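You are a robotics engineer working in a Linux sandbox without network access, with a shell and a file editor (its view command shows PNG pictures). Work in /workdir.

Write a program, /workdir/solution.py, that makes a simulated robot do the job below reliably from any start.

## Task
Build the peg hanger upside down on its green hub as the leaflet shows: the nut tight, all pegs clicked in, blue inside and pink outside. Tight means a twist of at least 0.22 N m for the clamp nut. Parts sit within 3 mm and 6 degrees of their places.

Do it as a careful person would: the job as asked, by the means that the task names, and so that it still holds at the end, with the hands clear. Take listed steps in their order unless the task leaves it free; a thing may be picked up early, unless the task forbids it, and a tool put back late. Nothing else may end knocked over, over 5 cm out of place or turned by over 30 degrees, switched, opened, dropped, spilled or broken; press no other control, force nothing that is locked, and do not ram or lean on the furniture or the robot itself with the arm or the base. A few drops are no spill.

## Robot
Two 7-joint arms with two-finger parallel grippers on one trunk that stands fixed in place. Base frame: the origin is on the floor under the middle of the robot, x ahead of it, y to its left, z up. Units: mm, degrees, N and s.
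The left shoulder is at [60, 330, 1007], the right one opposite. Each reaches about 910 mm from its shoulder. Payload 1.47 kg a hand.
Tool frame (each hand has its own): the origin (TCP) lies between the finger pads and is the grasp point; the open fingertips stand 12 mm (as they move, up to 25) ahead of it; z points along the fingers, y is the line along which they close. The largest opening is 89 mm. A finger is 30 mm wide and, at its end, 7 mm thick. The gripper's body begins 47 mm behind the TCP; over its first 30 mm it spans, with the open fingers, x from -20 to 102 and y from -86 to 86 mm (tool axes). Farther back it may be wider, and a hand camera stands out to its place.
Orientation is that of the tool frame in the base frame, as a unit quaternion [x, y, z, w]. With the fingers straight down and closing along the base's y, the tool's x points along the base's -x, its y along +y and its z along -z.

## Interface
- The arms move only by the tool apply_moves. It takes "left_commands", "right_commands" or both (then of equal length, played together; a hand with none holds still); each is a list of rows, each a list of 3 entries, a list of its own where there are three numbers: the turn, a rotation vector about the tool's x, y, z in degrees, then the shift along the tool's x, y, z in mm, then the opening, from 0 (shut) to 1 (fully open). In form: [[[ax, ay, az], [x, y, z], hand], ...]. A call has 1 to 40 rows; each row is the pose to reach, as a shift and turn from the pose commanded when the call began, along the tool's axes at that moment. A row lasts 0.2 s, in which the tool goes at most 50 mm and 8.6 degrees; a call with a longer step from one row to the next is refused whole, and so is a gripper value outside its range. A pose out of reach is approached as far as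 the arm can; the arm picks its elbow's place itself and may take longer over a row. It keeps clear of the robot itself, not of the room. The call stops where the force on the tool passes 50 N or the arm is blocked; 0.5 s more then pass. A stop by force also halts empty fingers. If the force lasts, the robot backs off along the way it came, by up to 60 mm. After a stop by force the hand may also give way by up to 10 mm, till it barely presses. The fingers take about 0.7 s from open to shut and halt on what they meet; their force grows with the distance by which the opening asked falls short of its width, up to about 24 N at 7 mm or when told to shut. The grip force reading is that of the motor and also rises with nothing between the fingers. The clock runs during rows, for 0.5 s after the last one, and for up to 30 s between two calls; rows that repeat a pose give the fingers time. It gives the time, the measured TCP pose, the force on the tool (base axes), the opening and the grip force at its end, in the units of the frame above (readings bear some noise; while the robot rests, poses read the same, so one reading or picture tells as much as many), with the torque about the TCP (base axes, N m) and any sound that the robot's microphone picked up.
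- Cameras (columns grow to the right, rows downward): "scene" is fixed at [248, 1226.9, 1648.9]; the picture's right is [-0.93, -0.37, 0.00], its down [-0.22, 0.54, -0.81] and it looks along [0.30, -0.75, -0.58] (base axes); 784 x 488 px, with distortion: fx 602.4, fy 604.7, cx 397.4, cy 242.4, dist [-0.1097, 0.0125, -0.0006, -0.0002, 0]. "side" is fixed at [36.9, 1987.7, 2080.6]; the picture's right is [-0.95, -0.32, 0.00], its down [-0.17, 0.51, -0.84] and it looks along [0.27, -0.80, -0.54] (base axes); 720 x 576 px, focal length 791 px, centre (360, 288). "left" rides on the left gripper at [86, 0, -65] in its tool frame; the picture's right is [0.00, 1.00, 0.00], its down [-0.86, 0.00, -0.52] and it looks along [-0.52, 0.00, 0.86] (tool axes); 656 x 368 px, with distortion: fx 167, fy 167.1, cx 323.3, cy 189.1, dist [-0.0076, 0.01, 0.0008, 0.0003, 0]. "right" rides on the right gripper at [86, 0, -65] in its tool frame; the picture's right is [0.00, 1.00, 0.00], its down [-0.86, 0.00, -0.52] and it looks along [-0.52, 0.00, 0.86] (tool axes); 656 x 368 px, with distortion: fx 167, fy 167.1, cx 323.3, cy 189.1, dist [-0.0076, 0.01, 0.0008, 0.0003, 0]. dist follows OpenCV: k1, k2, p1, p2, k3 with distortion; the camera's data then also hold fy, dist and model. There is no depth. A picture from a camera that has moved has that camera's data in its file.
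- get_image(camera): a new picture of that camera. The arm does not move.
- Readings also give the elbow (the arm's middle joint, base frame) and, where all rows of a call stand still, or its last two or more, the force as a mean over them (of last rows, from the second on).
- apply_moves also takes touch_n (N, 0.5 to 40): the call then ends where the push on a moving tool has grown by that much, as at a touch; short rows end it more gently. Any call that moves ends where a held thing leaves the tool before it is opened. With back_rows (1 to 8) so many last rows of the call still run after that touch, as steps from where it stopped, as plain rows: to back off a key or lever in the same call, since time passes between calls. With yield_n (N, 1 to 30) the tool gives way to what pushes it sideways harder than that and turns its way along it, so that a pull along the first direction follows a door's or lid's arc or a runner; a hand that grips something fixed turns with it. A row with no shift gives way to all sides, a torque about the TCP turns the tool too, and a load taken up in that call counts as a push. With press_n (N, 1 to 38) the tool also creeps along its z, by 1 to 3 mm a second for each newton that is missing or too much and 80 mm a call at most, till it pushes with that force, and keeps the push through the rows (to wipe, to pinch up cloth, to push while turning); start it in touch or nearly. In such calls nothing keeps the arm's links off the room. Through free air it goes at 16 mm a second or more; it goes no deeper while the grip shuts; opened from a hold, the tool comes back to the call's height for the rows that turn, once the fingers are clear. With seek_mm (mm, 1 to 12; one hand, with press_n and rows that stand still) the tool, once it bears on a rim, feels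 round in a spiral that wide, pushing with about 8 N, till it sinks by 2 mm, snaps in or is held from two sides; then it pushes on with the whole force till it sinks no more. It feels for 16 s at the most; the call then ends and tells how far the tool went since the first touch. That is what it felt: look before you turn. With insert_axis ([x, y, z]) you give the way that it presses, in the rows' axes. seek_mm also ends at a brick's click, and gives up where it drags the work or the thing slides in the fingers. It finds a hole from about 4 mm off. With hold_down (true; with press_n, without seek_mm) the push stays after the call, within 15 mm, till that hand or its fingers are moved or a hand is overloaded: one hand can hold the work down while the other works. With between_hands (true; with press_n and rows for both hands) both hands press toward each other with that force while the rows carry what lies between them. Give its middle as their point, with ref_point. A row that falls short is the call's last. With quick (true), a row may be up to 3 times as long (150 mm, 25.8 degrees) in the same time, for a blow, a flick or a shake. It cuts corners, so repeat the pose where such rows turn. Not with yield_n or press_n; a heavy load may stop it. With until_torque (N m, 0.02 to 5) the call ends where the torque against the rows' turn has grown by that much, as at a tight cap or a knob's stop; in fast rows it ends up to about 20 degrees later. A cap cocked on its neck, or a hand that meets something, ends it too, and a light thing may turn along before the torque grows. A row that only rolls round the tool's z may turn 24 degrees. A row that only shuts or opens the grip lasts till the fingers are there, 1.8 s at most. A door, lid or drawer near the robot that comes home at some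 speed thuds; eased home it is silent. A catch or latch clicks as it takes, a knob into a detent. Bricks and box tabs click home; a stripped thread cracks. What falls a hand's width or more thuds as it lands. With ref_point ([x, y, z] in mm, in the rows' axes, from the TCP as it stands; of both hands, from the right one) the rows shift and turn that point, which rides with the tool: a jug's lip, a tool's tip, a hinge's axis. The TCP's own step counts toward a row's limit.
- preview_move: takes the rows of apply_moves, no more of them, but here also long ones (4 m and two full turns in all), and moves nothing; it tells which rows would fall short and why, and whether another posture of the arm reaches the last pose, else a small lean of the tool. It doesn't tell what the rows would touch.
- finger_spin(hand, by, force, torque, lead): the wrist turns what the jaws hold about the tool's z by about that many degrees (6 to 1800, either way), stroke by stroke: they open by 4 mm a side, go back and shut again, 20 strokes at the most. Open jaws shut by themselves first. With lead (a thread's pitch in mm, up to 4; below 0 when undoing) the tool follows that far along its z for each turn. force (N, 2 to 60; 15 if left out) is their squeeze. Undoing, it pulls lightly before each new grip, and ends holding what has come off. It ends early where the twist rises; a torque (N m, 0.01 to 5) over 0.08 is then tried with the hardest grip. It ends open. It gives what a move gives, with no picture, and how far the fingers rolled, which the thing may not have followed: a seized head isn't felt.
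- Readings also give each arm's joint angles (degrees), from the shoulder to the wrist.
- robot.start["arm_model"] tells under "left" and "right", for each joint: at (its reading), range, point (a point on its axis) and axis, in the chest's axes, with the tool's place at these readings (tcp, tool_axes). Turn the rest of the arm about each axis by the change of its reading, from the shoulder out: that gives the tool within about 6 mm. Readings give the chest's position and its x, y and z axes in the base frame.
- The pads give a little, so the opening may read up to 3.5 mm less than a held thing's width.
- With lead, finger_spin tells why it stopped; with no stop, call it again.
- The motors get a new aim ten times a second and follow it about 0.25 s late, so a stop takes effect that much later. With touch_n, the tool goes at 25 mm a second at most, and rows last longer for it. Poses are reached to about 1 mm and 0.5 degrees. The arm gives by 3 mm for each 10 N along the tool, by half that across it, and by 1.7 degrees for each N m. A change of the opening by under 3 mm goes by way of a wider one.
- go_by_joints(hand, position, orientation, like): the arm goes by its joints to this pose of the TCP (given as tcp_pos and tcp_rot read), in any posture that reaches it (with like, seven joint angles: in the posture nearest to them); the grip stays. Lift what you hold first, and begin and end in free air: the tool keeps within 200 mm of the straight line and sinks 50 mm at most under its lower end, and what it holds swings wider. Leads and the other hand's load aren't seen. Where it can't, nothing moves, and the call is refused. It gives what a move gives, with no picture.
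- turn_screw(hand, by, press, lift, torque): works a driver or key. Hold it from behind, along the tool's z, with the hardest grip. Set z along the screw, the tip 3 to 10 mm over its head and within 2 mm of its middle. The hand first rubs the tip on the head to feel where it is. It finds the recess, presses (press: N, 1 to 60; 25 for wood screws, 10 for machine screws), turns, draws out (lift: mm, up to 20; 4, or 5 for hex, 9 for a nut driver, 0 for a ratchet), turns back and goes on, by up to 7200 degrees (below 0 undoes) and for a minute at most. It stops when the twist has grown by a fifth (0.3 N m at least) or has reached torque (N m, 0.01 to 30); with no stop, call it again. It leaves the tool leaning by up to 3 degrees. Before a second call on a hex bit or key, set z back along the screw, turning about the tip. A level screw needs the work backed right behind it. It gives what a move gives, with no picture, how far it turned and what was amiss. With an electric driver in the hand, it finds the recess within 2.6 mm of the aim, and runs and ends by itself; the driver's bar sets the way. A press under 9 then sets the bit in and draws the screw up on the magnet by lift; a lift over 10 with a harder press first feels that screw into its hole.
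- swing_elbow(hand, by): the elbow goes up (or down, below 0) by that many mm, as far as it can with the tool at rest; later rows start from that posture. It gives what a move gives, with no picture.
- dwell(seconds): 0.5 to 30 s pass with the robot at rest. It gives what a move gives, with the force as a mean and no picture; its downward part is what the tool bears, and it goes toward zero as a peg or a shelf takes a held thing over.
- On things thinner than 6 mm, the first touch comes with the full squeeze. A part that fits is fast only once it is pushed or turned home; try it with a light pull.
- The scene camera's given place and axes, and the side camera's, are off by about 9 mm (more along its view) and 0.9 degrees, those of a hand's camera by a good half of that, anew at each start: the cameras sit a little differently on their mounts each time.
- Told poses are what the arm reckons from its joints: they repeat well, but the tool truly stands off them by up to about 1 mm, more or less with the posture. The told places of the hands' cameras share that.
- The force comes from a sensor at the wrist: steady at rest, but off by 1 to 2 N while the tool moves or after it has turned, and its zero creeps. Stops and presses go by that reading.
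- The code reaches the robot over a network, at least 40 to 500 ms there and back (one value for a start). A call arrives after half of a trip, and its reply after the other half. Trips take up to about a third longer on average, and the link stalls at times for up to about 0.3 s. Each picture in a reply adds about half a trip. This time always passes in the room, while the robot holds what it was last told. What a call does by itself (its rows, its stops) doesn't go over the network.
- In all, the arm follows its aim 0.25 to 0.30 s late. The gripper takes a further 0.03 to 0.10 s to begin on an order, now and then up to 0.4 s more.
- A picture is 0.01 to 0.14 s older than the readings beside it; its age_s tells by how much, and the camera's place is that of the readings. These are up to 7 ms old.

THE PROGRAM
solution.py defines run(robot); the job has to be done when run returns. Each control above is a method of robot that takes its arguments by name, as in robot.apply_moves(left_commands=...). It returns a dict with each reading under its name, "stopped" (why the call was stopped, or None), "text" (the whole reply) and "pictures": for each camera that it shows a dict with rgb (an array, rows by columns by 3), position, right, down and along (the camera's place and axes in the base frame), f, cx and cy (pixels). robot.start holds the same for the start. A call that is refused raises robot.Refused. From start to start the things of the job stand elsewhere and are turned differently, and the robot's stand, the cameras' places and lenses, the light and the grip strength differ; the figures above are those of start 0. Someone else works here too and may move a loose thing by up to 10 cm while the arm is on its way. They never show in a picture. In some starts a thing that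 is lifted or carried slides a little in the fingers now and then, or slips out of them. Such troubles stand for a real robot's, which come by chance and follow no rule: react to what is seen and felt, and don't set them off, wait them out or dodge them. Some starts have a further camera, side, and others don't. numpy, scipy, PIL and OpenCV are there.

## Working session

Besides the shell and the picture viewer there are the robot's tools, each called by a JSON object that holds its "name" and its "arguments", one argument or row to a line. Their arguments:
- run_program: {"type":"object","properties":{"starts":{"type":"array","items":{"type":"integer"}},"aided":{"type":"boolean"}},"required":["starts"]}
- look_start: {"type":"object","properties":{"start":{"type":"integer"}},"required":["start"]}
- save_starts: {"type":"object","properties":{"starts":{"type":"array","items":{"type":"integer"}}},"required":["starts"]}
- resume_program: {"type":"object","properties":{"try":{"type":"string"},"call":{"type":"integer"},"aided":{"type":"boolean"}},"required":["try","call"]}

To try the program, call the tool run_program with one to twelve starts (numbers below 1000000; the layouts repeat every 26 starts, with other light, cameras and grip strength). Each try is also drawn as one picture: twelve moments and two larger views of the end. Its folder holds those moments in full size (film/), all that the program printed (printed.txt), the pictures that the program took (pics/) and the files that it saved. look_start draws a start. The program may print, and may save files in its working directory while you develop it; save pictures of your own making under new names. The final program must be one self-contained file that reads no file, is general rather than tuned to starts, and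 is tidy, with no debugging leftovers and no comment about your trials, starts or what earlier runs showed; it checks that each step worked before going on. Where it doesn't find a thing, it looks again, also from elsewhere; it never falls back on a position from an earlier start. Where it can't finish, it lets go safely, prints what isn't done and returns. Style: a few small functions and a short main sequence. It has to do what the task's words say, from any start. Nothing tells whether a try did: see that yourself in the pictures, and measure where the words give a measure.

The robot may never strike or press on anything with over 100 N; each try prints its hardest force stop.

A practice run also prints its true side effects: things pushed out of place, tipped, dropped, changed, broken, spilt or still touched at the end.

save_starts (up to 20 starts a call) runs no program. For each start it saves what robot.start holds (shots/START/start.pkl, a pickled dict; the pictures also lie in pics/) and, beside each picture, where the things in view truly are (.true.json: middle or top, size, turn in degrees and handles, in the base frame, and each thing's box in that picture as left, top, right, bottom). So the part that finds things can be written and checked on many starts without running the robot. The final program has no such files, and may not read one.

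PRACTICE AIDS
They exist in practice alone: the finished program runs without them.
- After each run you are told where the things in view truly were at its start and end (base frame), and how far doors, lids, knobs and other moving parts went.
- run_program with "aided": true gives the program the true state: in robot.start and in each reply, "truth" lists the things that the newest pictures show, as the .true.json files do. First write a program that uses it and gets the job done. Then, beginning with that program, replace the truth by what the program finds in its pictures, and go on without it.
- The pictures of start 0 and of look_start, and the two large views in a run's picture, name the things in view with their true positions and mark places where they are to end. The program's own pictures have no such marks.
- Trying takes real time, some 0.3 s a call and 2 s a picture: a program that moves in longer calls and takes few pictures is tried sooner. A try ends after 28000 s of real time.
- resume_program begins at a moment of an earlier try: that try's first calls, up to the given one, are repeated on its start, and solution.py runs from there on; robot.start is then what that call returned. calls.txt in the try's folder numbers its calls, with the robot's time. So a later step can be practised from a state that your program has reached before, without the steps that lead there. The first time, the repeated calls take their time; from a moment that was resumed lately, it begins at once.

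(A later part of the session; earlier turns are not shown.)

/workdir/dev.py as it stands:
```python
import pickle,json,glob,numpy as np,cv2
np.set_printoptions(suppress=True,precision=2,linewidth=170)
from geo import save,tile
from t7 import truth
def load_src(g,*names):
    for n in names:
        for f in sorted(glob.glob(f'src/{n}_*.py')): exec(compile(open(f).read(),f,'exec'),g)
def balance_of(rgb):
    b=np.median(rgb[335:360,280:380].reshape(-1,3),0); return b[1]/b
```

```bash
cd /workdir; cat src/f_bench.py src/c_hand.py
```

```text
# ---------------------------------------------------------------- the bench

# Views: the yaw, distance and lean of the camera; for the loose parts, first the place beside the hub.
HUB_VIEWS = [(0, 260, 25), (-140, 190, 0), (-70, 170, 0), (0, 160, 35), (70, 170, 0), (100, 200, 30), (140, 190, 0)]
CHECK_VIEWS = [[(-80, 210, 10), (0, 230, 0), (80, 210, 10)], [(140, 260, 0), (40, 240, 30), (-40, 240, 30), (-140, 260, 0)]]
TABLE_VIEWS = [[(-30, 150, 0, 300, 10), (-30, 330, 80, 270, 20), (-30, 330, 0, 340, 0), (-30, 330, -80, 270, 20)],
               [(130, 150, 0, 260, 10), (100, 450, 0, 280, 10), (-130, 480, 120, 280, 0), (-130, 120, -120, 260, 0),
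                (-50, 60, -60, 260, 35), (0, 80, 0, 280, 40), (0, 0, 135, 240, -50), (0, 0, 65, 240, -50)]]
CLOSE_VIEWS = [(-135, 180, -40), (-45, 180, -40), (0, 200, -15), (45, 180, -40), (135, 180, -40)]


class Bench:
    """What is known of the things on the table, and the hands' ways over them."""

    def __init__(self, robot):
        self.hands = [Hand(robot, "left"), Hand(robot, "right")]
        self.hub, self.table, self.outline = None, 0.0, None
        self.fixed, self.parts, self.holes = np.zeros((0, 3)), [], []

    def other(self, hand):
        return self.hands[hand is self.hands[0]]

    def nearest(self, part):
        return min(self.hands, key=lambda hand: apart(hand.pose, part.pose))

    def loose(self, kind):
        return [part for part in self.parts if part.kind == kind and not part.mounted]

    def missing(self, kind):
        return COUNTS[kind] - sum(part.kind == kind for part in self.parts)

    def from_edge(self, points):
        return -(points[..., :2] @ self.outline[:, :2].T + self.outline[:, 2]).max(-1)

    def is_open(self, points):
        """Which points are over the table and not over the leaflet."""
        leaflet = Heights(self.tall, self.table)
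        return (self.from_edge(points) > 0) & (leaflet.tops[leaflet.cells(points)] < self.table + 25)

    def is_new(self, part):
        return self.is_open(part.middle()) and all(np.linalg.norm(part.middle() - other.middle()) > 9 for other in self.parts)

    def points(self, *skipped):
        return np.concatenate([self.fixed] + [part.points() for part in self.parts if part not in skipped])

    def heights(self, *skipped, under=1e4):
        points = self.points(*skipped)
        return Heights(points[points[:, 2] < self.table + under], self.table)

    def swing(self, hand, goal):
        """Swings a hand to a pose or over it, rising first as far as the way there needs."""
        tops = self.heights(hand.held)
        for height in min(hand.pose[2, 3], goal[2, 3]) + np.arange(0, 400, 15):
            start = hand.raised(hand.pose, height)
            way = np.linspace(hand.solve(start, hand.joints)[0][0], hand.solve(hand.raised(goal, height))[0][0], 50)
            if tops.room(hand.forward(way)[0], hand.body()) > 18:
                break
        else:
            raise Trouble("there is no free way for the hand")
        if np.linalg.norm(place(start) - place(hand.pose)) > 3:
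            hand.move(start)
        if hand.swing(way[-1]):
            raise Trouble("the hand didn't get through")

    def park(self, *hands):
        for hand in hands:
            if apart(hand.pose, hand.home) > 20:
                self.swing(hand, hand.home)

    def travel(self, hand, *poses, opening=None):
        """Takes a hand through poses in free air, with the other one out of the way."""
        self.park(self.other(hand))
        self.swing(hand, poses[0])
        if opening is not None or np.linalg.norm(place(poses[-1]) - place(hand.pose)) > 4:
            hand.move(*poses, opening=opening, step=20)

    def view(self, hand, target, yaw, distance, lean):
        """A picture of a point; the camera leans and backs off as much more as reach and room ask for."""
        tops, away = self.heights(hand.held), flat(*target, bearing(target - hand.shoulder))
        for more, back in sorted(itertools.product(range(-20, 50, 5), range(0, 150, 30)), key=lambda way: abs(way[0]) + way[1]):
            pose = away @ turn(Y, -more) @ pointing(yaw, lean) @ shift(z=-distance - back) @ inv(CAMERA)
            if hand.reaches(pose)[0] and tops.room(pose, hand.body()) > 30:
                self.travel(hand, pose, opening=None if hand.held or hand.opening == 89 else 89)
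                break
        return hand.picture()

    def hide(self, picture, part):
        """The picture without what stands between the camera and a part."""
        own, others = part.points(), self.points(part)[len(self.fixed) if part is self.hub else 0:]
        others = others[others[:, 2] > own[:, 2].min() + 11]
        nearest = KDTree(picture.project(own)).query(picture.project(others))[1]
        return picture.without(others[picture.distance(others) < picture.distance(own)[nearest]])

    def find_hub(self):
        """Finds the hub, the table's height and the leaflet, and calibrates both cameras on the hub."""
        self.park(*self.hands)
        for x, z in ((520, 90), (420, 130)):
            overview = []
            for hand, y in itertools.product(self.hands, (-280, 0)):
                self.travel(hand, shift(*hand.shoulder + [x, y * hand.side, z]) @ pointing(0) @ inv(CAMERA))
                overview.append(hand.picture())
            rough = find_hub(overview)
            if rough is None:
                continue
            self.set_hub(rough, overview)
            pictures = {hand: [picture for picture in overview if picture.hand is hand] +
                        [self.view(hand, place(rough), *view) for view in HUB_VIEWS] for hand in self.hands[::-1]}
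            (first, second), mounts, met = zip(*(calibrate(views, rough) for views in pictures.values()))
            gap = unscrew(inv(first) @ second)
            if min(met) > 0.2 and np.linalg.norm(gap) < 6:
                for hand, error in zip(pictures, mounts):
                    hand.mount = error
                self.set_hub(first @ screw(gap / 2), overview)
                return [picture for views in pictures.values() for picture in views[:4] + views[-1:]]
        raise Trouble("the hub can't be made out")

    def set_hub(self, pose, overview):
        self.hub, self.table = Part("hub", pose), pose[2, 3] - JIG_HEIGHT
        self.tall = find_tall(overview, pose)
        self.fixed = np.r_[apply(pose, JIG), self.tall]

    def locate(self, pictures, kind, middle, half, cell):
        """The likeliest part of a kind, other than the known ones, in the room round a middle; and its score."""
        alike = np.concatenate([self.tall] + [part.points() for part in self.parts + [self.hub] if COLOURS[part.kind] == COLOURS[kind]])
        top, points = plane(middle[:2], 800, self.table, 4), plane(middle[:2], half, self.table, cell)[:, :, None]
        top, room = top[self.is_open(top) & (self.from_edge(top) > 8)], points + np.arange(0, 160, cell)[:, None] * Z
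        pictures = [picture.without().blacked(picture.covered(alike, 9) | ~picture.covered(top)) for picture in pictures]
        return search(np.where(self.is_open(points), carve(pictures, room, COLOURS[kind], self.points()), -1), room, kind)

    def look_closer(self, guess, pictures):
        """Finds a part that may lie in any way from close by, and adds it to the known ones; the new views join the pictures."""
        hand = min(self.hands, key=lambda hand: np.linalg.norm(guess.middle() - hand.shoulder))
        self.parts.append(guess)
        close = [self.view(hand, guess.middle(), *view) for view in CLOSE_VIEWS]
        pictures += close
        better, score = self.locate(close, guess.kind, self.parts.pop().middle(), 110, 2.5)
        upright = find_upright([picture.without(self.fixed) for picture in close], plane(guess.middle()[:2], 200, self.table), guess.kind)
        tried = [part for part in upright if self.is_new(part)] + [better, guess] * int(score > 0.1)
        merits = [measure_stray([self.hide(picture, part) for picture in close], part, self.table) * self.is_new(part) for part in tried]
        note("merits", round(score, 2), np.array(merits), [part.middle().round() for part in tried])
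        if any(merits):
            self.parts.append(tried[np.argmax(merits)])
            self.parts[-1].seen_close = True
            note("fine", round(score, 2), True, "rest", self.parts[-1].rest(), part=self.parts[-1].pose, kind=guess.kind)
        return any(merits)

    def find_again(self, part):
        self.parts.remove(part)
        if not self.look_closer(part, []):
            raise Trouble(f"the {part.name} isn't where it should be")

    def find_strays(self, pictures, kind):
        """Looks all over the table for missing parts that may lie in any way."""
        for _ in range(self.missing(kind) + 2):
            if self.missing(kind) < 1:
                return
            guess, score = self.locate(pictures, kind, place(self.hub.pose) + 50, (330, 720), 4)
            note("coarse", kind, round(score, 2), part=guess.pose, kind=kind)
            if score < 0.1:
                return
            self.look_closer(guess, pictures)

    def survey(self, pictures=()):
        """Finds all loose parts anew; while some are missing, it looks again from elsewhere."""
        mounted, pictures = [part for part in self.parts if part.mounted], list(pictures)
        hidden = np.concatenate([apply(self.hub.pose, JIG)] + [part.points() for part in mounted])
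        points = plane(place(self.hub.pose)[:2] + 50, (330, 720), self.table)
        for views in TABLE_VIEWS:
            for hand in sorted(self.hands, key=lambda hand: -apart(hand.pose, hand.home)):
                pictures += [self.view(hand, place(self.hub.pose) + [x, y * hand.side, -JIG_HEIGHT], yaw * hand.side, *view)
                             for x, y, yaw, *view in views]
            clear = [picture.without(hidden) for picture in pictures]
            self.outline = find_table(clear, points) if self.outline is None else self.outline
            self.parts = mounted + [part for kind in COUNTS if len([part for part in mounted if part.kind == kind]) < COUNTS[kind]
                                    for part in find_upright(clear, points, kind) if self.is_open(part.middle())]
            if not any(self.missing(kind) > 0 for kind in COUNTS):
                break
        for part in self.parts:
            if part.kind in SOCKETS and not part.mounted and all(apart(part.pose, hole) > 10 for hole in self.holes):
                self.holes.append(part.pose)
                self.fixed = np.r_[self.fixed, solid((-24, 24, -24, 24, 0, RACK_HEIGHT)) + [*place(part.pose)[:2], self.table]]
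        for kind in COUNTS:
            self.find_strays(pictures, kind)


# ---------------------------------------------------------------- hands

CAMERA = shift(86, 0, -65) @ turn(Y, -31)
FINGERTIP = 24


class Trouble(Exception):
    """A step didn't work."""


def pointing(yaw, tilt=0.0):
    """Fingers down with the camera on the side of yaw, then tilted so that they point that way."""
    return turn(Z, yaw) @ turn(X, 180) @ turn(Y, tilt)


class Hand:
    """One arm with its gripper and its camera.

    grip is the tool's pose in the frame of the held part; sound tells whether a peg last snapped in or popped out.
    """

    def __init__(self, robot, name):
        self.robot, self.name, self.side = robot, name, 1 if name == "left" else -1
        model, chest = robot.start["arm_model"][name], np.array(robot.start["chest position"])
        self.zero, self.limits = np.array(model["at"]), np.array(model["range"])
        self.points = np.array(model["point"]) + chest
        self.axes = np.array(model["axis"]) / np.linalg.norm(model["axis"], axis=1, keepdims=True)
        self.zero_pose = shift(*(model["tcp"] + chest))
        self.zero_pose[:3, :3] = Rotation.from_matrix(np.transpose(model["tool_axes"])).as_matrix()
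        self.shoulder = self.points[0]
        self.home = shift(*self.shoulder + [270, 190 * self.side, 50]) @ pointing(0)
        self.balance, self.mount, self.opening, self.sound = None, np.zeros(6), 89.0, None
        self.held = self.hold = self.grip = None
        self.read(robot.start)

    def read(self, reply):
        self.pose = shift(*reply[self.name + "_tcp_pos"])
        self.pose[:3, :3] = Rotation.from_quat(reply[self.name + "_tcp_rot"]).as_matrix()
        self.width, self.joints = reply[self.name + "_grip_width"], np.array(reply[self.name + "_joint angles"])
        self.text = reply["text"]
        self.sound = [self.sound, *re.findall("snap|pop", self.text)][-1]
        if self.held:
            self.held.pose = self.pose @ inv(self.grip)
            if self.width < 4:
                self.held = None
                raise Trouble("a part slipped out of the fingers")
        return reply["stopped"]

    def forward(self, joints):
        """Tool poses for rows of joint angles, with each joint's point and axis."""
        frame, points, axes = np.tile(np.eye(4), (len(joints), 1, 1)), [], []
        for point, axis, angle in zip(self.points, self.axes, (joints - self.zero).T):
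            points.append(frame[:, :3] @ np.r_[point, 1])
            axes.append(frame[:, :3, :3] @ axis)
            frame = frame @ (shift(*point) @ turn(axis, angle) @ shift(*-point))
        return frame @ self.zero_pose, np.stack(points, 1), np.stack(axes, 1)

    def solve(self, poses, like=None):
        """Joint angles for a stack of poses, with the elbow up or like given ones, and whether each is well within reach."""
        poses = np.reshape(poses, (-1, 4, 4))
        joints = np.tile([0, 30, 0, 75, 0, 60, 0.0] if like is None else like, (len(poses), 1))
        if like is None:
            joints[:, 0] = np.sign(self.axes[0, 2]) * bearing(place(poses) - 200 * poses[:, :3, 2] - self.shoulder)
            roll = inv(self.forward(joints)[0]) @ poses
            joints[:, 6] = np.sign(self.axes[0, 2]) * bearing(roll[:, :2, 0] + roll[:, 1::-1, 1] * [1, -1])
        for _ in range(16):
            tools, points, axes = self.forward(joints)
            twist = Rotation.from_matrix(poses[:, :3, :3] @ tools[:, :3, :3].transpose(0, 2, 1)).as_rotvec()
            error = np.c_[(place(poses) - place(tools)) / 300, twist]
            slope = np.concatenate([np.cross(axes, place(tools)[:, None] - points) / 300, axes], 2)
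            slope[:, 2] = 0
            step = slope @ np.linalg.solve(slope.transpose(0, 2, 1) @ slope + 1e-3 * np.eye(6), error[..., None])
            joints += np.degrees(step[..., 0]) / np.maximum(1, abs(step).max(1) / 0.45)
            joints[:, 3] = np.maximum(joints[:, 3], 33)
        if like is None:
            joints[:, 6] = (joints[:, 6] + 180) % 360 - 180
        inside = ((joints > self.limits[:, 0] + 6) & (joints < self.limits[:, 1] - 6)).all(1)
        return joints, inside & (np.linalg.norm(error, axis=1) < 0.002)

    def reaches(self, poses, rise=0):
        """Which poses of a stack are within reach, also when lifted by rise."""
        poses = np.reshape(poses, (-1, 4, 4))
        good = np.linalg.norm(place(poses) - 250 * poses[:, :3, 2] - self.shoulder, axis=1) < 790
        for height in {0, rise}:
            if good.any():
                good[good] = self.solve(shift(z=height) @ poses[good])[1]
        return good

    def raised(self, pose, height):
        """The pose lifted to a height and drawn in toward the shoulder as far as the reach asks for."""
        inward = ring(bearing(self.shoulder - place(pose)))
        poses = np.array([shift(*inward[:2] * way, max(height - pose[2, 3], 0)) @ pose for way in range(0, 120, 4)])
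        return poses[self.reaches(poses).argmax()]

    def swing(self, goal):
        """Goes by the joints, in legs so short that the robot has no other way to choose; tells whether it was stopped."""
        ends = np.linspace(self.joints, goal, 2 + int(abs(goal - self.joints).max() / 55))
        for joints, way in zip(ends[1:], np.linspace(ends[:-1], ends[1:], 9, axis=1)):
            poses = self.forward(way)[0]
            try:
                stopped = self.read(self.robot.go_by_joints(hand=self.name, position=place(poses[-1]).tolist(), like=joints.tolist(),
                                                            orientation=Rotation.from_matrix(poses[-1, :3, :3]).as_quat().tolist()))
            except self.robot.Refused:
                stopped = self.move(*poses[1:])
            if stopped:
                return True

    def move(self, *poses, opening=None, step=30.0, rest=0, **options):
        """Goes through the poses in straight lines; tells why the call was stopped, if it was."""
        self.opening = self.opening if opening is None else min(opening, 89)
        rows, last = [], np.zeros(6)
        for pose in poses or [self.pose]:
            goal = unscrew(inv(self.pose) @ pose)
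            count = 1 + int(max(np.linalg.norm(goal[:3] - last[:3]) / step, np.linalg.norm(goal[3:] - last[3:]) / 7))
            rows += [[row[3:].tolist(), row[:3].tolist(), self.opening / 89]
                     for row in np.linspace(last, goal, count + 1)[1:]]
            last = goal
        rows += rows[-1:] * rest
        try:
            return self.read(self.robot.apply_moves(**{self.name + "_commands": rows}, **options))
        except self.robot.Refused as refusal:
            raise Trouble(f"a move was refused ({refusal})") from refusal

    def press(self, force, rest=2, **options):
        """Pushes straight down, however the tool is tilted."""
        return self.move(rest=rest, press_n=force, insert_axis=(-self.pose[2, :3]).tolist(), **options)

    def body(self):
        """Points of the gripper and of what it holds, in the tool frame."""
        held = apply(inv(self.grip), SHAPES[self.held.kind]) if self.held else np.zeros((0, 3))
        return np.r_[gripper(round(self.width)), held]

    def picture(self):
        """A new picture; the first one, which shows mostly table, sets the white balance."""
        data = self.robot.get_image(camera=self.name)["pictures"][self.name]
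        if self.balance is None:
            rgb = data["rgb"].reshape(-1, 3)
            self.balance = TABLE_BROWN / np.median(rgb[rgb[:, 0] > 1.3 * rgb[:, 2] + 3], 0)
        return Picture(data, self)
```

```bash
cd /workdir; cat src/e_see.py src/e2_stray.py; cat t94.py t59.py rep.py; cat tmp/spy.py; ls; ls tries | tail -30
```

```text
# ---------------------------------------------------------------- finding things

# First guesses along an arm, since a fit doesn't find holes that are far off.
SLIDES = np.array([shift(way) for way in (0, -6, 6, -12, 12)])


def plane(middle, half, z, cell=2.0):
    """A level grid of points round a middle, half mm to each side."""
    half = np.broadcast_to(half, 2)
    return grid(*(np.arange(m - h, m + h, cell) for m, h in zip(middle, half)), [z])[:, :, 0]


def from_above(pictures, points, colour):
    """At each point, from -1 where the pictures show the table there to 1 where they show the colour."""
    total = sum(votes(colour, picture.sample(points)) / picture.distance(points)[..., None] ** 2 for picture in pictures)
    return np.float32(total[..., 0] / (total[..., 1] + 1e-12))


def peaks(scores, least, spacing):
    """The cells of a map's local maxima, the best first."""
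    scores = ndimage.gaussian_filter(scores.astype(float), 0.7)
    cells, found = np.argwhere((scores == ndimage.maximum_filter(scores, spacing)) & (scores > least)), []
    for cell in sorted(map(tuple, cells), key=lambda cell: -scores[cell]):
        if all(abs(np.subtract(cell, other)).max() > spacing / 2 for other in found):
            found.append(cell)
    return found


def match(image, inside, around):
    return cv2.filter2D(image, -1, inside / inside.sum() - around / around.sum(), borderType=cv2.BORDER_CONSTANT)


def find_hub(pictures):
    """The hub roughly: a green disc in a wooden surround at the same place in all pictures."""
    radius, best = np.linalg.norm(plane((0, 0), 66, 0, 4), axis=-1), (0, None)
    for z in range(600, 950, 10):
        points = plane((600, 0), (350, 500), z, 4)
        rgb = np.array([picture.sample(points) for picture in pictures])
        image = (share("green", rgb) - share("wood", rgb)).mean(0).astype(np.float32)
        scores = match(image, radius < 44, (radius > 48) & (radius < 60))
        best = max(best, (scores.max(), tuple(points.reshape(-1, 3)[scores.argmax()])))
    if best[0] < 0.7:
        return None
    hubs = flat(*best[1]) @ turn(Z, np.arange(-36, 36.0))
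    rails = np.concatenate([apply(spoke, solid((85, 165, -10, 10, -4, -4))) for spoke in SPOKES])
    return max(hubs, key=lambda hub: sum(share("wood", p.sample(apply(hub, rails))).sum() for p in pictures))


def calibrate(pictures, hub):
    """Finds the hub and a camera's error on its mount together, from views all round; also tells how much outline was met."""
    def model(guess, numbers):
        for picture in pictures:
            picture.pose = picture.told @ screw(numbers[:6])
            yield from ((picture, guess @ flat(*numbers[6:]), piece) for piece in PIECES["hub"])

    fits = [(guess, *fit(functools.partial(model, guess), [6, 6, 6, 0.6, 0.6, 0.6, 10, 10, 10, 3], (12, 6, 3, 1.5)))
            for guess in (shift(z=z) @ hub for z in range(-20, 21, 10))]
    guess, numbers, met = max(fits, key=lambda result: result[2].mean())
    for picture in pictures:
        picture.pose = picture.told @ screw(numbers[:6])
    return guess @ flat(*numbers[6:]), numbers[:6], met.mean()


def find_tall(pictures, hub):
    """Points on top of big pale things beyond the hub, such as the leaflet, which leans back from its foot."""
    pictures = [picture.without(apply(hub, JIG)) for picture in pictures]
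    points = plane(place(hub)[:2] + [350, 0], (250, 800), hub[2, 3] - JIG_HEIGHT, 4)
    image = from_above(pictures, points, "white")
    nearest_seen = ndimage.distance_transform_edt(image == 0, return_distances=False, return_indices=True)
    pale = ndimage.binary_opening(image[tuple(nearest_seen)] > 0.1, np.ones((7, 7)))
    pale = np.maximum.accumulate(ndimage.binary_propagation(ndimage.binary_erosion(pale, np.ones((13, 13))), mask=pale))
    points[..., 2] += np.minimum(4 + 2.2 * 4 * pale.cumsum(0), 280)
    return points[pale]


def measure(pictures, pose, pieces, spread, frame=None):
    """Fits a thing's pose to its pieces' outlines, and tells what share of each was met in each picture.

    spread holds how far off the pose may be along and about the axes of its own frame, or of the given one.
    """
    free, frame = np.flatnonzero(spread), pose if frame is None else frame
    moved = lambda numbers: about(frame, screw(numbers @ np.eye(6)[free])) @ pose
    numbers, met = fit(lambda numbers: ((picture, moved(numbers), piece) for picture in pictures for piece in pieces),
                       np.array(spread)[free], (5, 2.5, 1.2))
    return moved(numbers), met.reshape(len(pictures), -1)


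def best_fit(pictures, poses, pieces, spread, frame=None):
    """Measures from each of several first guesses in the pictures that show most; gives the best, and how well each piece was met."""
    corners = apply(poses[0], pieces[0].corners)
    inside = np.linspace(corners, corners.mean(0), 4)
    near = sorted(pictures, key=lambda picture: -((picture.sample(inside).max(-1) > 1) / picture.distance(inside)).sum())[:4]
    fits = [measure(near, pose, pieces, spread, frame) for pose in poses]
    return max(((pose, met.max(0)) for pose, met in fits), key=lambda result: result[1].sum())


def is_there(part, met):
    """Whether enough of a part's outline was met, and of an upright arm one of the holes."""
    return met[0] > 0.22 and (part.kind != "arm" or part.rest() or met[1:].max() > 0.3)


def bosses(pictures, arm):
    """From -1 to 1, whether the dark flanks of an arm's bosses show where they should: only they tell its upper side."""
    dips, flank = [], np.arange(5, 11.1, 0.25)[:, None, None] * ring(np.arange(-35, 36, 10))
    for picture, x, heading in itertools.product(pictures, SOCKETS.values(), (0, 180)):
        boss = arm @ flat(x, 0, BOSS_TOP - 1, heading)
        eye, rgb = apply(inv(boss), place(picture.pose)), picture.sample(apply(boss, flank))
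        if np.linalg.norm(eye) < min(3 * eye[0], 3 * eye[2], 450) and rgb.max(-1).min() > 1:
            light = np.log(rgb.mean((1, 2)))
            dips.append((np.minimum(np.maximum.accumulate(light), np.maximum.accumulate(light[::-1])[::-1]) - light).max())
    return min(np.minimum(dips, 0.15).mean() / 0.03 - 1, 1) if dips else 0


def find_arms(pictures, points):
    image, offsets = from_above(pictures, points + ARM_TOP * Z, "white"), plane((1, 1), 91, 0)
    yaws, scores, found = np.arange(0, 180, 4), [], []
    for yaw in yaws:
        along, across, _ = np.moveaxis(abs(offsets @ turn(Z, yaw)[:3, :3]), -1, 0)
        scores.append(match(image, (along < 76) & (across < 8), (along < 88) & (across < 24) & ((along > 79) | (across > 16))))
    for cell in peaks(np.max(scores, 0), 1.15, 13):
        middle = flat(*points[cell], yaws[np.argmax([score[cell] for score in scores])])
        if all(abs(apply(inv(arm), place(middle))[1]) > 12 or apart(arm @ shift(66.5), middle) > 110 for arm in found):
            guesses = np.concatenate([middle @ turn(Z, end) @ shift(-66.5) @ SLIDES for end in (0, 180)])
            pose, met = best_fit(pictures, guesses, PIECES["arm"], (5, 3, 0, 0, 0, 3))
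            if min(met[0], met[1:].max()) > 0.3:
                found.append(pose)
    return found


def find_nuts(pictures, points):
    radius = np.linalg.norm(plane((1, 1), 57, 0), axis=-1)
    scores = match(from_above(pictures, points + 4 * Z, "green"), radius < 35, (radius > 40) & (radius < 52))
    fits = [best_fit(pictures, [shift(*points[cell])], PIECES["nut"], (5, 5, 0, 0, 0, 0)) for cell in peaks(scores, 1.2, 35)]
    return [pose for pose, met in fits if met[0] > 0.3]


def find_pegs(pictures, points, colour):
    """Pegs that stand in the rack: their colour fills the same upright line in all pictures."""
    points = points[::2, ::2] + [0, 0, RACK_HEIGHT - STEM]
    scores = np.mean([from_above(pictures, points + z * Z, colour) for z in (25, 42, 58, 75)], 0)
    fits = [best_fit(pictures, shift(*points[cell]) @ turn(Z, [0, 60, 120]), PIECES[colour], (3, 3, 0, 0, 0, 20))
            for cell in peaks(scores, 0.6, 9)]
    return [pose for pose, met in fits if met[0] > 0.4]


def find_upright(pictures, points, kind):
    """The parts of a kind that rest upright: a fit that lets them lean or rise doesn't move them."""
    poses = find_pegs(pictures, points, kind) if kind in SOCKETS else (find_arms if kind == "arm" else find_nuts)(pictures, points)
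    return [part for part in (Part(kind, pose) for pose in poses)
            if part.off(best_fit(pictures, [part.pose], PIECES[kind], (2, 2, 2, 3, 3, 3), part.pose @ MIDDLES[kind])[0]) < 4]


def find_table(pictures, points):
    """The lines that bound the table's top."""
    bare = ndimage.binary_opening(from_above(pictures, points, "white") < -0.6, iterations=12)
    return ConvexHull(cv2.boxPoints(cv2.minAreaRect(points[bare][:, :2].astype(np.float32)))).equations


def carve(pictures, points, colour, known):
    """At each point, from -1 where the pictures look through it at the table to 1 where all show the colour; known points hide."""
    total = np.tile(np.float32([0, 0.5]), points.shape[:-1] + (1,))
    for picture in pictures:
        image = np.dstack([votes(colour, picture.raw * picture.balance), picture.depths(known) + 8])
        for layer, sums in zip(points, total):
            found = cv2.remap(image, np.float32(picture.project(layer)), None, cv2.INTER_LINEAR)
            sums += found[..., :2] * (picture.distance(layer)[..., None] < found[..., 2:])
    return total[..., 0] / total[..., 1]


def search(filled, points, kind):
    """The part that best fills a carved grid, low down and with nothing round it, by rounds of random trials; and its score."""
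    random, shape, low, cell = np.random.default_rng(0), apply(inv(MIDDLES[kind]), SHAPES[kind]), points[0, 0, 0], np.ptp(points[:2, 0, 0, 0])
    around = solid(np.c_[shape.min(0) - 9, shape.max(0) + 9].ravel())
    samples = random.choice(shape, 90), random.choice(around[abs(KDTree(shape).query(around)[0] - 8) < 2], 60)
    weights = np.maximum(filled.ravel(), 0.01).astype(float) ** 8
    middles = screw(np.c_[random.choice(points.reshape(-1, 3), 8000, p=weights / weights.sum()), random.normal(0, 180, (8000, 3))])
    for size in (12, 9, 7, 5, 4, 3, 2, 1.5, 1, 0.7):
        middles[:, 2, 3] += np.maximum(low[2] - apply(middles, samples[0])[..., 2].min(1), 0)
        cover, spill = (ndimage.map_coordinates(filled, (apply(middles, sample) - low).T / cell, order=1).mean(0) for sample in samples)
        scores = cover - 0.5 * np.maximum(spill, 0) - (middles[:, 2, 3] - low[2]) / 1000
        best = middles[np.argsort(-scores)[:int(12 * size)]]
        middles = np.r_[best, random.choice(best, 2500) @ screw(random.normal(0, size, (2500, 6)) * [1, 0.4, 0.4, 3, 1, 1])]
    return Part(kind, best[0] @ inv(MIDDLES[kind])), scores.max()


def measure_stray(pictures, part, table):
    """Fits a part that may lie in any way from each way round, and lays it level if it nearly is; gives 0 if it isn't there, else how well it fits."""
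    def attempt(end, roll):
        middle = flat(*part.middle(), bearing(end * along)) @ turn(Y, -end * slope) @ turn(X, roll)
        may_roll = 15 * (part.kind == "arm" or abs(along[2]) > 0.7)
        return measure(pictures, middle @ inv(MIDDLES[part.kind]), ALL_PIECES[part.kind], (6, 3, 3, may_roll, 3, 3), middle)

    def merit(pose, met):
        return met.mean(0).sum() + 0.1 * pose[2, 2] + 0.4 * (part.kind == "arm" and bosses(pictures, pose))

    along = (part.pose @ MIDDLES[part.kind])[:3, 0]
    slope = np.degrees(np.arctan2(along[2], np.hypot(*along[:2])))
    fits = [attempt(end, roll) for end in (1, -1) for roll in (range(0, 360, 45) if part.kind == "arm" else (0, 90))]
    part.pose, met = best = max(fits, key=lambda result: merit(*result))
    note("fits", sorted(((round(float(merit(*f)), 1), int(Part(part.kind, f[0]).rest())) for f in fits), reverse=True)[:6], met[:, 0])
    rest = RESTS[part.kind][part.rest()]
    frame = part.pose @ inv(rest)
    level = flat(*place(frame)[:2], table, bearing(frame[:3, 0])) @ rest
    part.pose = level if part.off(level) < 5 else part.pose
    return max(merit(*best), 0.1) * (met[:, 0].max() > 0.3)
# planner dry run from the state of a run
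from rep import *
import sys
from t22 import desc
r=Run(sys.argv[1]); b0,h,p,_=r.at(int(sys.argv[2])); name=sys.argv[3]
class R: start=pickle.load(open(f'shots/{int(sys.argv[1].split("start")[1])%26}/start.pkl','rb'))
R.start.setdefault('stopped',None); R.start.setdefault('text','')
b=Bench(R); b.__dict__.update(b0.__dict__); b.holes=[Part(k,q).pose for k,q,m in next(x for x in r.P if len(x['state']['parts'])==16)['state']['parts'] if k in SOCKETS]
goals=[Goal(p,shift(SOCKETS[name],0,5),[(3*abs(y),y+h) for y in both_ways(0,20,45,70) for h in(0,180)]) for p in b.parts if p.kind=='arm']; st=0
for _ in range(12):
    if not goals: break
    pick,goal,off=next_move(b,name,{p:pick_options(b,p) for p in b.loose(name)},goals,st); h=pick.hand; print(desc(pick),place(pick.part.pose).round(),end=' ')
    if off is None:
        h.held,h.hold,h.grip,h.pose=pick.part,pick.hold,pick.grip,pick.route[-1]; pick.part.pose=h.pose@inv(h.grip); h.width=12; print('bare',place(bare_spot(b,h)).round(),end=' '); p=free_spot(b,h,goal); h.held=None
        pick.part.pose=p; st+=1; print('aside',place(p).round())
    else:
        pick.part.pose=goal.host.pose@off; pick.part.mounted=True; goals=[g for g in goals if g is not goal]; st=0; print('yaw',round(bearing(off[:3,0])))
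# nudge planner dry run: real drop places + random ones; predicted outcomes with noise
from t22 import *
from t50 import case
rng=np.random.default_rng(int(sys.argv[2])); N=int(sys.argv[3]); ok=bad=0
for s in range(N):
    s=int(rng.integers(26)); kind=rng.choice(sys.argv[1].split()); b,part,goals=case(s,kind,rng); t=time.time()
    if b.from_edge(part.middle())<10: continue
    line=f'{s} {kind} r{part.rest()} {(part.middle()-place(b.hub.pose))[:2].round().astype(int).tolist()} y{bearing((part.pose@MIDDLES[kind])[:3,0]):.0f}'
    for k in range(5):
        picks=pick_options(b,part)
        if picks: line+=f' PICK {min(p.cost for p in picks.values()):.0f}'; break
        r=best_push(b,part)
        if not r: line+=' STUCK'; break
        hand,route,pose=r; line+=f' |{hand.name[0]} t{np.degrees(np.arcsin(route[0][2,0])):.0f}'
        part.pose=pose; part.pose=about(shift(*part.middle()),flat(*rng.normal(0,4,2),0,rng.normal(0,8)))@pose
        line+=f'>{(part.middle()-place(b.hub.pose))[:2].round().astype(int).tolist()}'
    good='PICK' in line; ok+=good; bad+=not good
    if k or not good: print(line,f'{time.time()-t:.0f}s',flush=True)
print(ok,bad)
# replay helper: pictures of a run with the program's state at that moment
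from dev import *
load_src(globals(),'a','b','c','d','e','e2','f','g')
def note(*a,**k): pass
load_src(globals(),'h')
from off import overlay as _o
import off,time
class FH: pass
class Run:
    def __init__(s,name):
        s.dir='runs/'+name; s.P=pickle.load(open(s.dir+'/pics.pkl','rb')); s.F=pickle.load(open(s.dir+'/fixed.pkl','rb'))
        s.final=s.P[-1]['state']; f=s.F['fixed']; s.fixed=f
        if name[:3]=='021': n=len(JIG)+len(s.F['tall']); s.fixed=np.r_[f[:n],f[n:][f[n:,2]<760]]
        if s.F['outline'] is not None and s.F['outline'].ndim==3: s.F['outline']=ConvexHull(cv2.boxPoints(cv2.minAreaRect(s.F['outline'][:,0].astype(np.float32)))).equations
    def at(s,i):
        p=s.P[i]; st=p['state']; k=int(p['hand']=='right'); h=FH(); h.__dict__.update(st['hands'][k]); h.name=p['hand']
        h.balance,h.mount=s.final['hands'][k]['balance'],s.final['hands'][k]['mount']
        b=Bench.__new__(Bench); b.hub=Part('hub',s.final['hub']); b.table=s.final['table']; b.fixed=s.fixed; b.tall=s.F['tall']; b.outline=s.F['outline']; b.parts=[]
        for kind,pose,m in st['parts']: q=Part(kind,pose); q.mounted=m; b.parts.append(q)
        h.held=None if h.held is None else b.parts[h.held]
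        return b,h,Picture(p['pic'],h),p['truth']
def overlay(p,items,k=3,box=None,reach=1.2):
    off.PIECES,off.find_edges=PIECES,find_edges
    return _o(p,items,k,box,reach)

import pickle, time as _time, traceback
np.set_printoptions(suppress=True, precision=1, linewidth=200)
class Spy:
    """dev only: logs every call"""
    KNOWN = ('t:', 'left_', 'right_', 'chest', 'left joints', 'right joints')
    def __init__(s, robot):
        s.robot, s.start, s.n, s.out, s.pics, s.Refused = robot, robot.start, 0, open('trace.txt', 'w'), [], robot.Refused
        s.clock = _time.process_time(); s.truth = None; s.states = []; s.last = robot.start
    def note(s, *a): print('   #', *a, file=s.out, flush=True)
    def __getattr__(s, name):
        def call(**k):
            cpu = _time.process_time() - s.clock
            hand = k.get('hand') or k.get('camera') or ('left' if 'left_commands' in k else 'right')
            rows = k.get(hand + '_commands')
            opts = {a: np.round(b, 2).tolist() for a, b in k.items() if a not in ('hand', 'camera', 'orientation', 'like', 'insert_axis', 'position') and 'commands' not in a}
            try: r = getattr(s.robot, name)(**k)
            except Exception as e:
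                print('REFUSED', name, hand, k.get('position'), opts, e, file=s.out, flush=True); raise
            s.n += 1
            if name == 'get_image':
                s.truth = r.get('truth')
                s.pics.append(dict(n=s.n, hand=hand, pic=r['pictures'][hand], truth=r.get('truth'), state=_state()))
                print(s.n, 'pic', hand, len(s.pics) - 1, f'cpu {cpu:.1f}' if cpu > 1 else '', file=s.out, flush=True)
            else:
                extra = [l.split('; the commanded')[0].replace('the force on the tool changed by as much as was asked', 'TOUCH')[:200] for l in r['text'].split('\n') if not l.startswith(s.KNOWN)]
                if name == 'go_by_joints':
                    dj = np.array(r[hand + '_joint angles']) - k['like']
                    if abs(dj).max() > 4: extra.append(f'JOINTS {dj.round().tolist()}')
                print(s.n, r.get('t'), name[:5], hand[0], f'{len(rows)}r' if rows else '', opts or '', r.get(hand + '_tcp_pos'), 'F', r.get(hand + '_ft_force'), 'w', r.get(hand + '_grip_width'), extra or '', f'cpu {cpu:.1f}' if cpu > 1 else '', file=s.out, flush=True)
            s.clock = _time.process_time()
            return r
        return call
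BENCH = []
_init = Bench.__init__
def _init2(s, robot): _init(s, robot); BENCH.append(s)
Bench.__init__ = _init2
def _state():
    if not BENCH: return None
    b = BENCH[0]
    return dict(hub=b.hub and b.hub.pose, table=b.table, parts=[(p.kind, p.pose.copy(), p.mounted) for p in b.parts],
                hands=[dict(pose=h.pose, width=h.width, mount=h.mount, balance=h.balance, grip=h.grip, held=b.parts.index(h.held) if h.held in b.parts else None) for h in b.hands])
def _err(pose, kind):
    if not SPY.truth: return ''
    name, c = {'arm': ('hanger arm', (66.5, 0, 7)), 'nut': ('clamp nut', (0, 0, 11))}.get(kind, ('swivel peg', (0, 0, 40.3)))
    c = apply(pose, c); th = [t for t in SPY.truth if t['name'] == name]
    if not th: return 'no truth'
    t = min(th, key=lambda t: np.linalg.norm(c - t['centre']))
    return f"ERR {c - t['centre']} yaw {(bearing(pose[:3, 0]) - t.get('yaw', 0) + 180) % 360 - 180:.1f} tilt {t.get('tilt')}"
def note(*a, part=None, kind=None, pick=None, goal=None, parts=None):
    a = [np.round(x, 2).tolist() if isinstance(x, np.ndarray) else x for x in a]
    if part is not None: a.append(_err(part, kind))
    if pick is not None:
        k = pick.hold; g = k.rest @ pick.grip; f = pick.grip @ shift(z=k.back); a += ['rest', pick.part.rest(), 'cost', round(pick.cost)]
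        a += [pick.hand.name, 'at', place(pick.part.pose), 'grip', place(f), 'tilt', round(np.degrees(np.arcsin(g[0, 2]))), 'side', int(g[0, 0] < 0) * 180, 'slant', unscrew(pick.route[0] @ inv(pick.part.pose @ pick.grip))[3:], 'exit', place(pick.route[3]) - place(pick.route[1]), 'drawn', round(float(apart(pick.route[1], pick.route[2]))), 'goal', None if goal is None else np.r_[place(goal), bearing(goal[:3, 0])]]
    if parts is not None: a += ['\n     ' + '; '.join(f"{p.kind} {p.middle()[:2].round().astype(int).tolist()}" for p in parts if not p.mounted)]
    if a[0] == "survey": import resource; a.insert(1, f"{resource.getrusage(0).ru_maxrss // 1000} MB")
    SPY.note(*a)
def final_check():
    b = BENCH[0]
    if not SPY.truth or not b.hub: return
    hand = b.hands[1]
    b.view(hand, place(b.hub.pose), 0, 330, 0); T = SPY.truth; b.park(hand)
    hub = [t for t in T if "hub" in t["name"]]; c = np.array(hub[0]["centre"] if hub else place(b.hub.pose)); yaw = hub[0]["yaw"] + 90 if hub else 0
    rel = lambda t: np.array(t["centre"]) - c
    ang = lambda t: round((bearing(rel(t)) + 36) % 72 - 36, 1)
    pegs = [t for t in T if "peg" in t["name"] and abs(t["centre"][2] - 839.5) < 1.1]
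    print("END hub", yaw if hub else None, "arms", sum("arm" in t["name"] and t["centre"][2] == 801 for t in T), "nut", [t["centre"][2] for t in T if "nut" in t["name"]], "pegs", len(pegs), "outer", [float(ang(t)) for t in pegs if np.hypot(*rel(t)[:2]) > 130], "tilt", max([t["tilt"] for t in pegs], default=0))
_run = run
def run(robot):
    global SPY
    SPY = Spy(robot)
    try:
        _run(SPY)
        final_check()
    except Exception: SPY.note(traceback.format_exc()); raise
    finally:
        if BENCH: pickle.dump(dict(fixed=BENCH[0].fixed.astype(np.float32), tall=getattr(BENCH[0], 'tall', None), outline=BENCH[0].outline), open('fixed.pkl', 'wb'))
        pickle.dump(SPY.pics, open('pics.pkl', 'wb'))
__pycache__
build.sh
dev.py
geo.py
kin.py
lib0.py
mkstate.py
mont.py
off.py
old
pics
rep.py
runs
shots
solution.py
src
start0
sub.py
t1.py
t10.py
t11.py
t12.py
t13.py
t14.py
t15.py
t16.py
t17.py
t18.py
t19.py
t2.py
t20.py
t21.py
t22.py
t23.py
t24.py
t25.py
t26.py
t27.py
t28.py
t29.py
t3.py
t30.py
t31.py
t32.py
t33.py
t34.py
t35.py
t36.py
t37.py
t38.py
t39.py
t4.py
t40.py
t41.py
t42.py
t43.py
t44.py
t45.py
t46.py
t47.py
t48.py
t49.py
t5.py
t50.py
t51.py
t52.py
t53.py
t54.py
t55.py
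t56.py
t57.py
t58.py
t59.py
t6.py
t60.py
t61.py
t62.py
t63.py
t64.py
t65.py
t66.py
t67.py
t68.py
t69.py
t7.py
t70.py
t71.py
t72.py
t73.py
t74.py
t75.py
t76.py
t77.py
t78.py
t79.py
t8.py
t80.py
t81.py
t82.py
t83.py
t84.py
t85.py
t86.py
t87.py
t88.py
t89.py
t9.py
t90.py
t91.py
t92.py
t93.py
t94.py
tmpls: cannot access 'tries': No such file or directory
```

```bash
cd /workdir; ls runs | tail -26; cat t50.py t22.py t52.py; grep -n "#" runs/037*173*/trace.txt | cut -c1-260 | head -60
```

```text
035_start128
035_start129
036_start130
036_start131
036_start132
036_start133
036_start136
036_start137
036_start138
036_start139
036_start142
036_start143
036_start150
036_start152
037_start159
037_start167
037_start168
037_start171
037_start172
037_start173
037_start175
037_start176
037_start177
037_start179
037_start180
037_start181
# planner dry run for strays: random lying parts between pick place and goal
from t22 import *
import t22
def case(s,kind,rng):
    b=bench_of(s); hub=b.hub.pose
    arms=[p for p in b.parts if p.kind=='arm']; n=5 if kind!='arm' else rng.integers(5)
    for p,k in list(zip(arms,SPOKES[rng.permutation(5)]))[:n]: p.pose=hub@k@shift(PIN_RADIUS); p.mounted=True
    if kind in SOCKETS:
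        p=b.loose('nut')[0]; p.pose=hub@shift(z=12); p.mounted=True
        for c in SOCKETS:
            m=5 if c!=kind and kind=='pink' else rng.integers(5) if c==kind else 0
            for p,a in list(zip(b.loose(c),arms))[:m]: p.pose=a.pose@shift(SOCKETS[c],0,5); p.mounted=True
    part=b.loose(kind)[-1]; goals=[g for g in goals_of(b,kind) if all(apart(p.pose,g.host.pose@g.offset)>20 for p in b.parts if p.mounted and p.kind==kind)]
    others=b.points(part); tree=KDTree(others); src=part.middle()
    for _ in range(200):
        g=goals[rng.integers(len(goals))]; f=rng.uniform(0,1); c=src*(1-f)+place(g.host.pose@g.offset)*f+rng.normal(0,45,3)
        part.pose=flat(c[0],c[1],720,rng.uniform(0,360))@RESTS[kind][rng.integers(int(kind!='arm'),len(RESTS[kind]))]
        if tree.query(part.points())[0].min()>3: break
    return b,part,goals
if __name__=='__main__':
  rng=np.random.default_rng(int(sys.argv[2]))
  for s in range(int(sys.argv[3])):
    s=s%26; kind=rng.choice(sys.argv[1].split()); b,part,goals=case(s,kind,rng); t=time.time()
    line=f'{s} {kind} rest{part.rest()} {(part.middle()-place(b.hub.pose))[:2].round()} g{len(goals)}'
    for _ in range(3):
        picks=pick_options(b,part); ways=[cheapest(picks,place_options(b,kind,g)) for g in goals]; j=int(np.argmin([w[0] for w in ways])); cost,pick,off=ways[j]
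        if pick is None: line+=' NOPICK'; break
        line+=' '+desc(pick); h=pick.hand; h.held,h.hold,h.grip,h.pose,h.width=part,pick.hold,pick.grip,pick.route[-1],pick.hold.width; rest=part.rest(); part.pose=h.pose@inv(h.grip)
        if off is None:
            p=free_spot(b,h,goals); h.held=None
            if p is None: line+=' NOSPOT'; break
            part.pose=p; line+=f'>{(part.middle()-place(b.hub.pose))[:2].round()}'; continue
        if rest:
            try: k,off=taking_over(b,h,goals[j])
            except Trouble: pass
            if not k: line+=' NOTAKE'; break
            m=k.route[0]@inv(k.grip); line+=f' => {desc(k)[:7]} at {place(k.route[0]).round()} z {k.route[0][:3,2].round(1)} {(m@h.grip)[:3,2].round(1)}'
        break
    print(line,f'{time.time()-t:.0f}s',flush=True)
# offline dry run of the planner on true layouts
from dev import *
load_src(globals(),'a','b','c','d','e','e2','f','g')
import time,sys
COL='blue blue pink blue blue blue pink pink pink pink'.split()  # by (x, y): near first, right row first
COL=['blue','blue','pink','pink','blue','blue','blue','pink','pink','pink']
def bench_of(s):
    class R: start=pickle.load(open(f'shots/{s}/start.pkl','rb'))
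    R.start.setdefault('stopped',None); R.start.setdefault('text','')
    b=Bench(R); th,h=truth(s); hub=flat(h[0]+.5,h[1],793.5); b.hub,b.table=Part('hub',hub),720.
    for t in th:
        c=t['centre']
        if t['name']=='hanger arm': b.parts.append(Part('arm',flat(c[0],c[1],720,t['yaw'])@shift(-66.5)))
        if t['name']=='clamp nut': b.parts.append(Part('nut',flat(c[0],c[1],720)))
    pg=sorted({tuple(t['centre'][:2]) for t in th if t['name']=='swivel peg'}); rc=place(hub)[:2]-[14.5,315]
    for k,(dx,dy) in enumerate(itertools.product(range(-96,97,48),(-30,30))): b.parts.append(Part(COL[k],flat(rc[0]+dx,rc[1]+dy,727)))
    pad=solid((-24,24,-24,24,0,16))
    b.fixed=np.concatenate([apply(hub,JIG)]+[pad+[*place(p.pose)[:2],720] for p in b.parts if p.kind in SOCKETS])
    x,y=place(hub)[:2]; b.outline=ConvexHull([[x-220,y-620],[x+450,y-620],[x+450,y+680],[x-220,y+680]]).equations; b.tall=np.zeros((0,3)); b.holes=[p.pose for p in b.parts if p.kind in SOCKETS]
    return b
def goals_of(b,name):
    if name=='arm': return [Goal(b.hub,k@shift(PIN_RADIUS),[(0,0)]) for k in SPOKES]
    if name=='nut': return [Goal(b.hub,shift(z=12),[(abs(y)/90,y) for y in range(-180,180,15)])]
    return [Goal(p,shift(SOCKETS[name],0,5.5),[(3*abs(y),y+h) for y in both_ways(0,20,45,70) for h in(0,180)]) for p in b.parts if p.kind=='arm']
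def desc(pick):
    k=pick.hold; g=pick.grip; f=g@shift(z=k.back); tilt=np.degrees(np.arccos(np.clip(-(k.rest@g)[2,2],-1,1)))
    d=unscrew(pick.route[0]@inv(pick.part.pose@g))[3:]; ex=apart(pick.route[2],pick.route[3]); dr=apart(pick.route[1],pick.route[2])
    return f"{pick.hand.name[0]}{f[0 if pick.part.kind=='arm' else 2,3]:.0f}"+(f"t{tilt:.0f}" if tilt>1 else '')+(f"w{d[2]:.0f}" if abs(d[2])>5 and pick.part.kind!='nut' else '')+(f"r{np.hypot(*d[:2]):.0f}" if np.hypot(*d[:2])>1 else '')+(f"d{dr:.0f}" if dr else "")+(f"x{ex:.0f}" if ex else '')
if __name__=='__main__':
  for s in map(int,sys.argv[1:]):
    b=bench_of(s); t=time.time(); line=f'{s} {place(b.hub.pose)[:2].round()}'
    for name in COUNTS:
        goals=goals_of(b,name); line+=' |'
        st=0
        for _ in range(12):
            if not goals: break
            pk={p:pick_options(b,p) for p in b.loose(name)}
            if not all(pk.values()): line+=' BLOCKED'
            try: pick,goal,off=next_move(b,name,pk,goals,st)
            except Trouble as e: line+=' FAIL'; break
            line+=' '+desc(pick); h=pick.hand
            if off is None:
                h.held,h.hold,h.grip,h.pose=pick.part,pick.hold,pick.grip,pick.route[-1]; pick.part.pose=h.pose@inv(h.grip); p=free_spot(b,h,goal); h.held=None
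                if p is None: line+='NOSPOT'; break
                st+=1; pick.part.pose=p; line+=f'>{(place(p)-place(b.hub.pose))[:2].round()}'
            else:
                pick.part.pose=goal.host.pose@off; pick.part.mounted=True; st=0; goals=[g for g in goals if g is not goal]
                y=abs((bearing(off[:3,0])+90)%180-90)
                if name in SOCKETS and y>1: line+=f'y{y:.0f}'
    print(line,f'{time.time()-t:.0f}s',flush=True)
from rep import *
import sys
r=Run(sys.argv[1]); ims=[]
for i in map(int,sys.argv[2:]):
    im=np.clip(r.at(i)[2].raw*r.at(i)[2].balance*1.2,0,255).astype(np.uint8).copy(); cv2.putText(im,str(i),(3,14),0,.5,(255,255,0),1); ims.append(im)
save('tmp/a.png',tile(ims,3 if len(ims)>4 else 2))
109:   # survey 242 MB [592.91, 0.3, 793.9, 0.0, 0.0, 0.07] [array([-3.2, -1.1, -7.2, -0.2, -0. , -0.4]), array([-3.3,  1.1, -5.4, -0.2,  0.4,  0.2])] 
111:   # PLAN arm rest 0 cost 0 left at [710.6 194.  720.4] grip [62.   0.   2.5] tilt 0 side 180 slant [ 0.  0. -0.] exit [0. 0. 0.] drawn 0 goal [620.4   0.3 793.9   0.1]
119:   # last look arm [-0.0, -0.0, 0.0, 0.0, 0.0, -0.0] [0.0, 0.0, 0.0, 0.0] -0.8 
142:   # fits [(2.5, 0), (1.5, 3), (1.2, 0), (1.1, 0), (1.0, 3), (0.9, 3)] [0.23, 0.4, 0.4, 0.37, 0.49]
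143:   # fits [(2.5, 0), (1.5, 3), (1.5, 0), (1.3, 3), (1.0, 3), (1.0, 0)] [0.23, 0.4, 0.4, 0.37, 0.49]
144:   # fits [(0.0, 1), (0.0, 1), (-0.1, 3), (-0.1, 3), (-0.1, 3), (-0.1, 3)] [0.0, 0.0, 0.0, 0.0, 0.0]
145:   # merits 0.64 [2.53, 2.52, 0.0] [array([673.,  66., 726.]), array([673.,  66., 726.]), array([718., 128., 729.])]
146:   # fine 0.64 True rest 0 
147:   # PLAN arm rest 0 cost 0 left at [602.3 183.4 720.4] grip [52.   0.   2.5] tilt 0 side 180 slant [-0.  0.  0.] exit [0. 0. 0.] drawn 0 goal [570.6  16.4 793.9 144.1]
153:   # last look arm [0.05, -0.2, 0.0, 0.0, 0.0, -0.02] [0.88, 0.94, 1.0, 0.94] 1 
161:   # in hand [1.28, 0.4, -0.47, 0.0, -0.04, 0.17] [0.68, 1.0, 1.0, 1.0] 
162:   # host [0.5, -0.87, -0.0, 0.0, 0.0, -0.0] [[0.76, 0.0, 0.67, 0.0, 0.62, 0.0]]
168:   # sits arm 1 [-1.32, 0.69, 0.71, 0.0, 0.0, 0.08] [0.92, 1.0, 1.0, 1.0] 1 
169:   # PLAN arm rest 0 cost 0 left at [419.9 347.  720.4] grip [52.   0.   2.5] tilt 0 side 180 slant [0. 0. 0.] exit [0. 0. 0.] drawn 0 goal [ 570.7  -15.9  793.9 -143.9]
175:   # last look arm [-0.38, 0.26, 0.0, 0.0, 0.0, -0.11] [0.99, 1.0, 1.0, 1.0] 1 
184:   # in hand [0.81, 0.96, -0.58, 0.0, -0.18, 0.22] [0.68, 1.0, 1.0, 1.0] 
185:   # host [0.48, -0.74, -0.0, 0.0, 0.0, -0.0] [[0.7, 0.0, 0.0, 0.0, 0.0, 0.73]]
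191:   # sits arm 1 [0.69, 0.41, 1.17, 0.0, 0.0, -0.08] [0.93, 1.0, 1.0, 1.0] 1 
192:   # PLAN arm rest 0 cost 0 left at [589.7 447.1 720.4] grip [52.   0.   2.5] tilt 0 side 180 slant [0. 0. 0.] exit [0. 0. 0.] drawn 0 goal [601.4  26.5 793.9  72.1]
197:   # last look arm [-0.13, 0.32, 0.0, 0.0, 0.0, -0.1] [0.96, 1.0, 1.0, 0.94] 1 
207:   # in hand [1.41, -0.5, -0.82, 0.0, 0.01, 0.15] [0.81, 1.0, 1.0, 1.0] 
208:   # host [-0.31, -1.12, -0.0, 0.0, 0.0, -0.0] [[0.58, 0.7, 0.0, 0.0, 0.0, 0.0]]
214:   # sits arm 1 [-0.71, 0.16, 0.64, 0.0, 0.0, 0.4] [0.86, 1.0, 1.0, 1.0] 1 
215:   # PLAN arm rest 0 cost 0 left at [738.5 442.9 720.4] grip [52.   0.   2.5] tilt 0 side 180 slant [-0.  0. -0.] exit [0. 0. 0.] drawn 0 goal [620.4   0.3 793.9   0.1]
222:   # last look arm [-0.29, 0.19, 0.0, 0.0, 0.0, -0.09] [0.89, 1.0, 1.0, 1.0] 1 
233:   # in hand [0.26, -0.91, -0.46, 0.0, -0.04, 0.1] [0.52, 1.0, 0.94, 1.0] 
234:   # host [0.13, -0.63, -0.0, 0.0, 0.0, -0.0] [[0.5, 0.0, 0.27, 0.0, 0.0, 0.78]]
240:   # sits arm 1 [-1.07, -0.24, 0.96, 0.0, 0.0, 0.07] [0.71, 1.0, 1.0, 1.0] 1 
241:   # TROUBLE no hanger arm is found within reach
350:   # survey 280 MB 
352:   # TROUBLE no hanger arm is found within reach
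455:   # survey 296 MB 
457:   # TROUBLE no hanger arm is found within reach
561:   # survey 313 MB 
563:   # TROUBLE no hanger arm is found within reach
665:   # survey 330 MB 
667:   # TROUBLE no hanger arm is found within reach
770:   # survey 347 MB 
772:   # TROUBLE no hanger arm is found within reach
877:   # survey 364 MB 
879:   # TROUBLE no hanger arm is found within reach
982:   # survey 381 MB 
984:   # TROUBLE no hanger arm is found within reach
1087:   # survey 399 MB 
```

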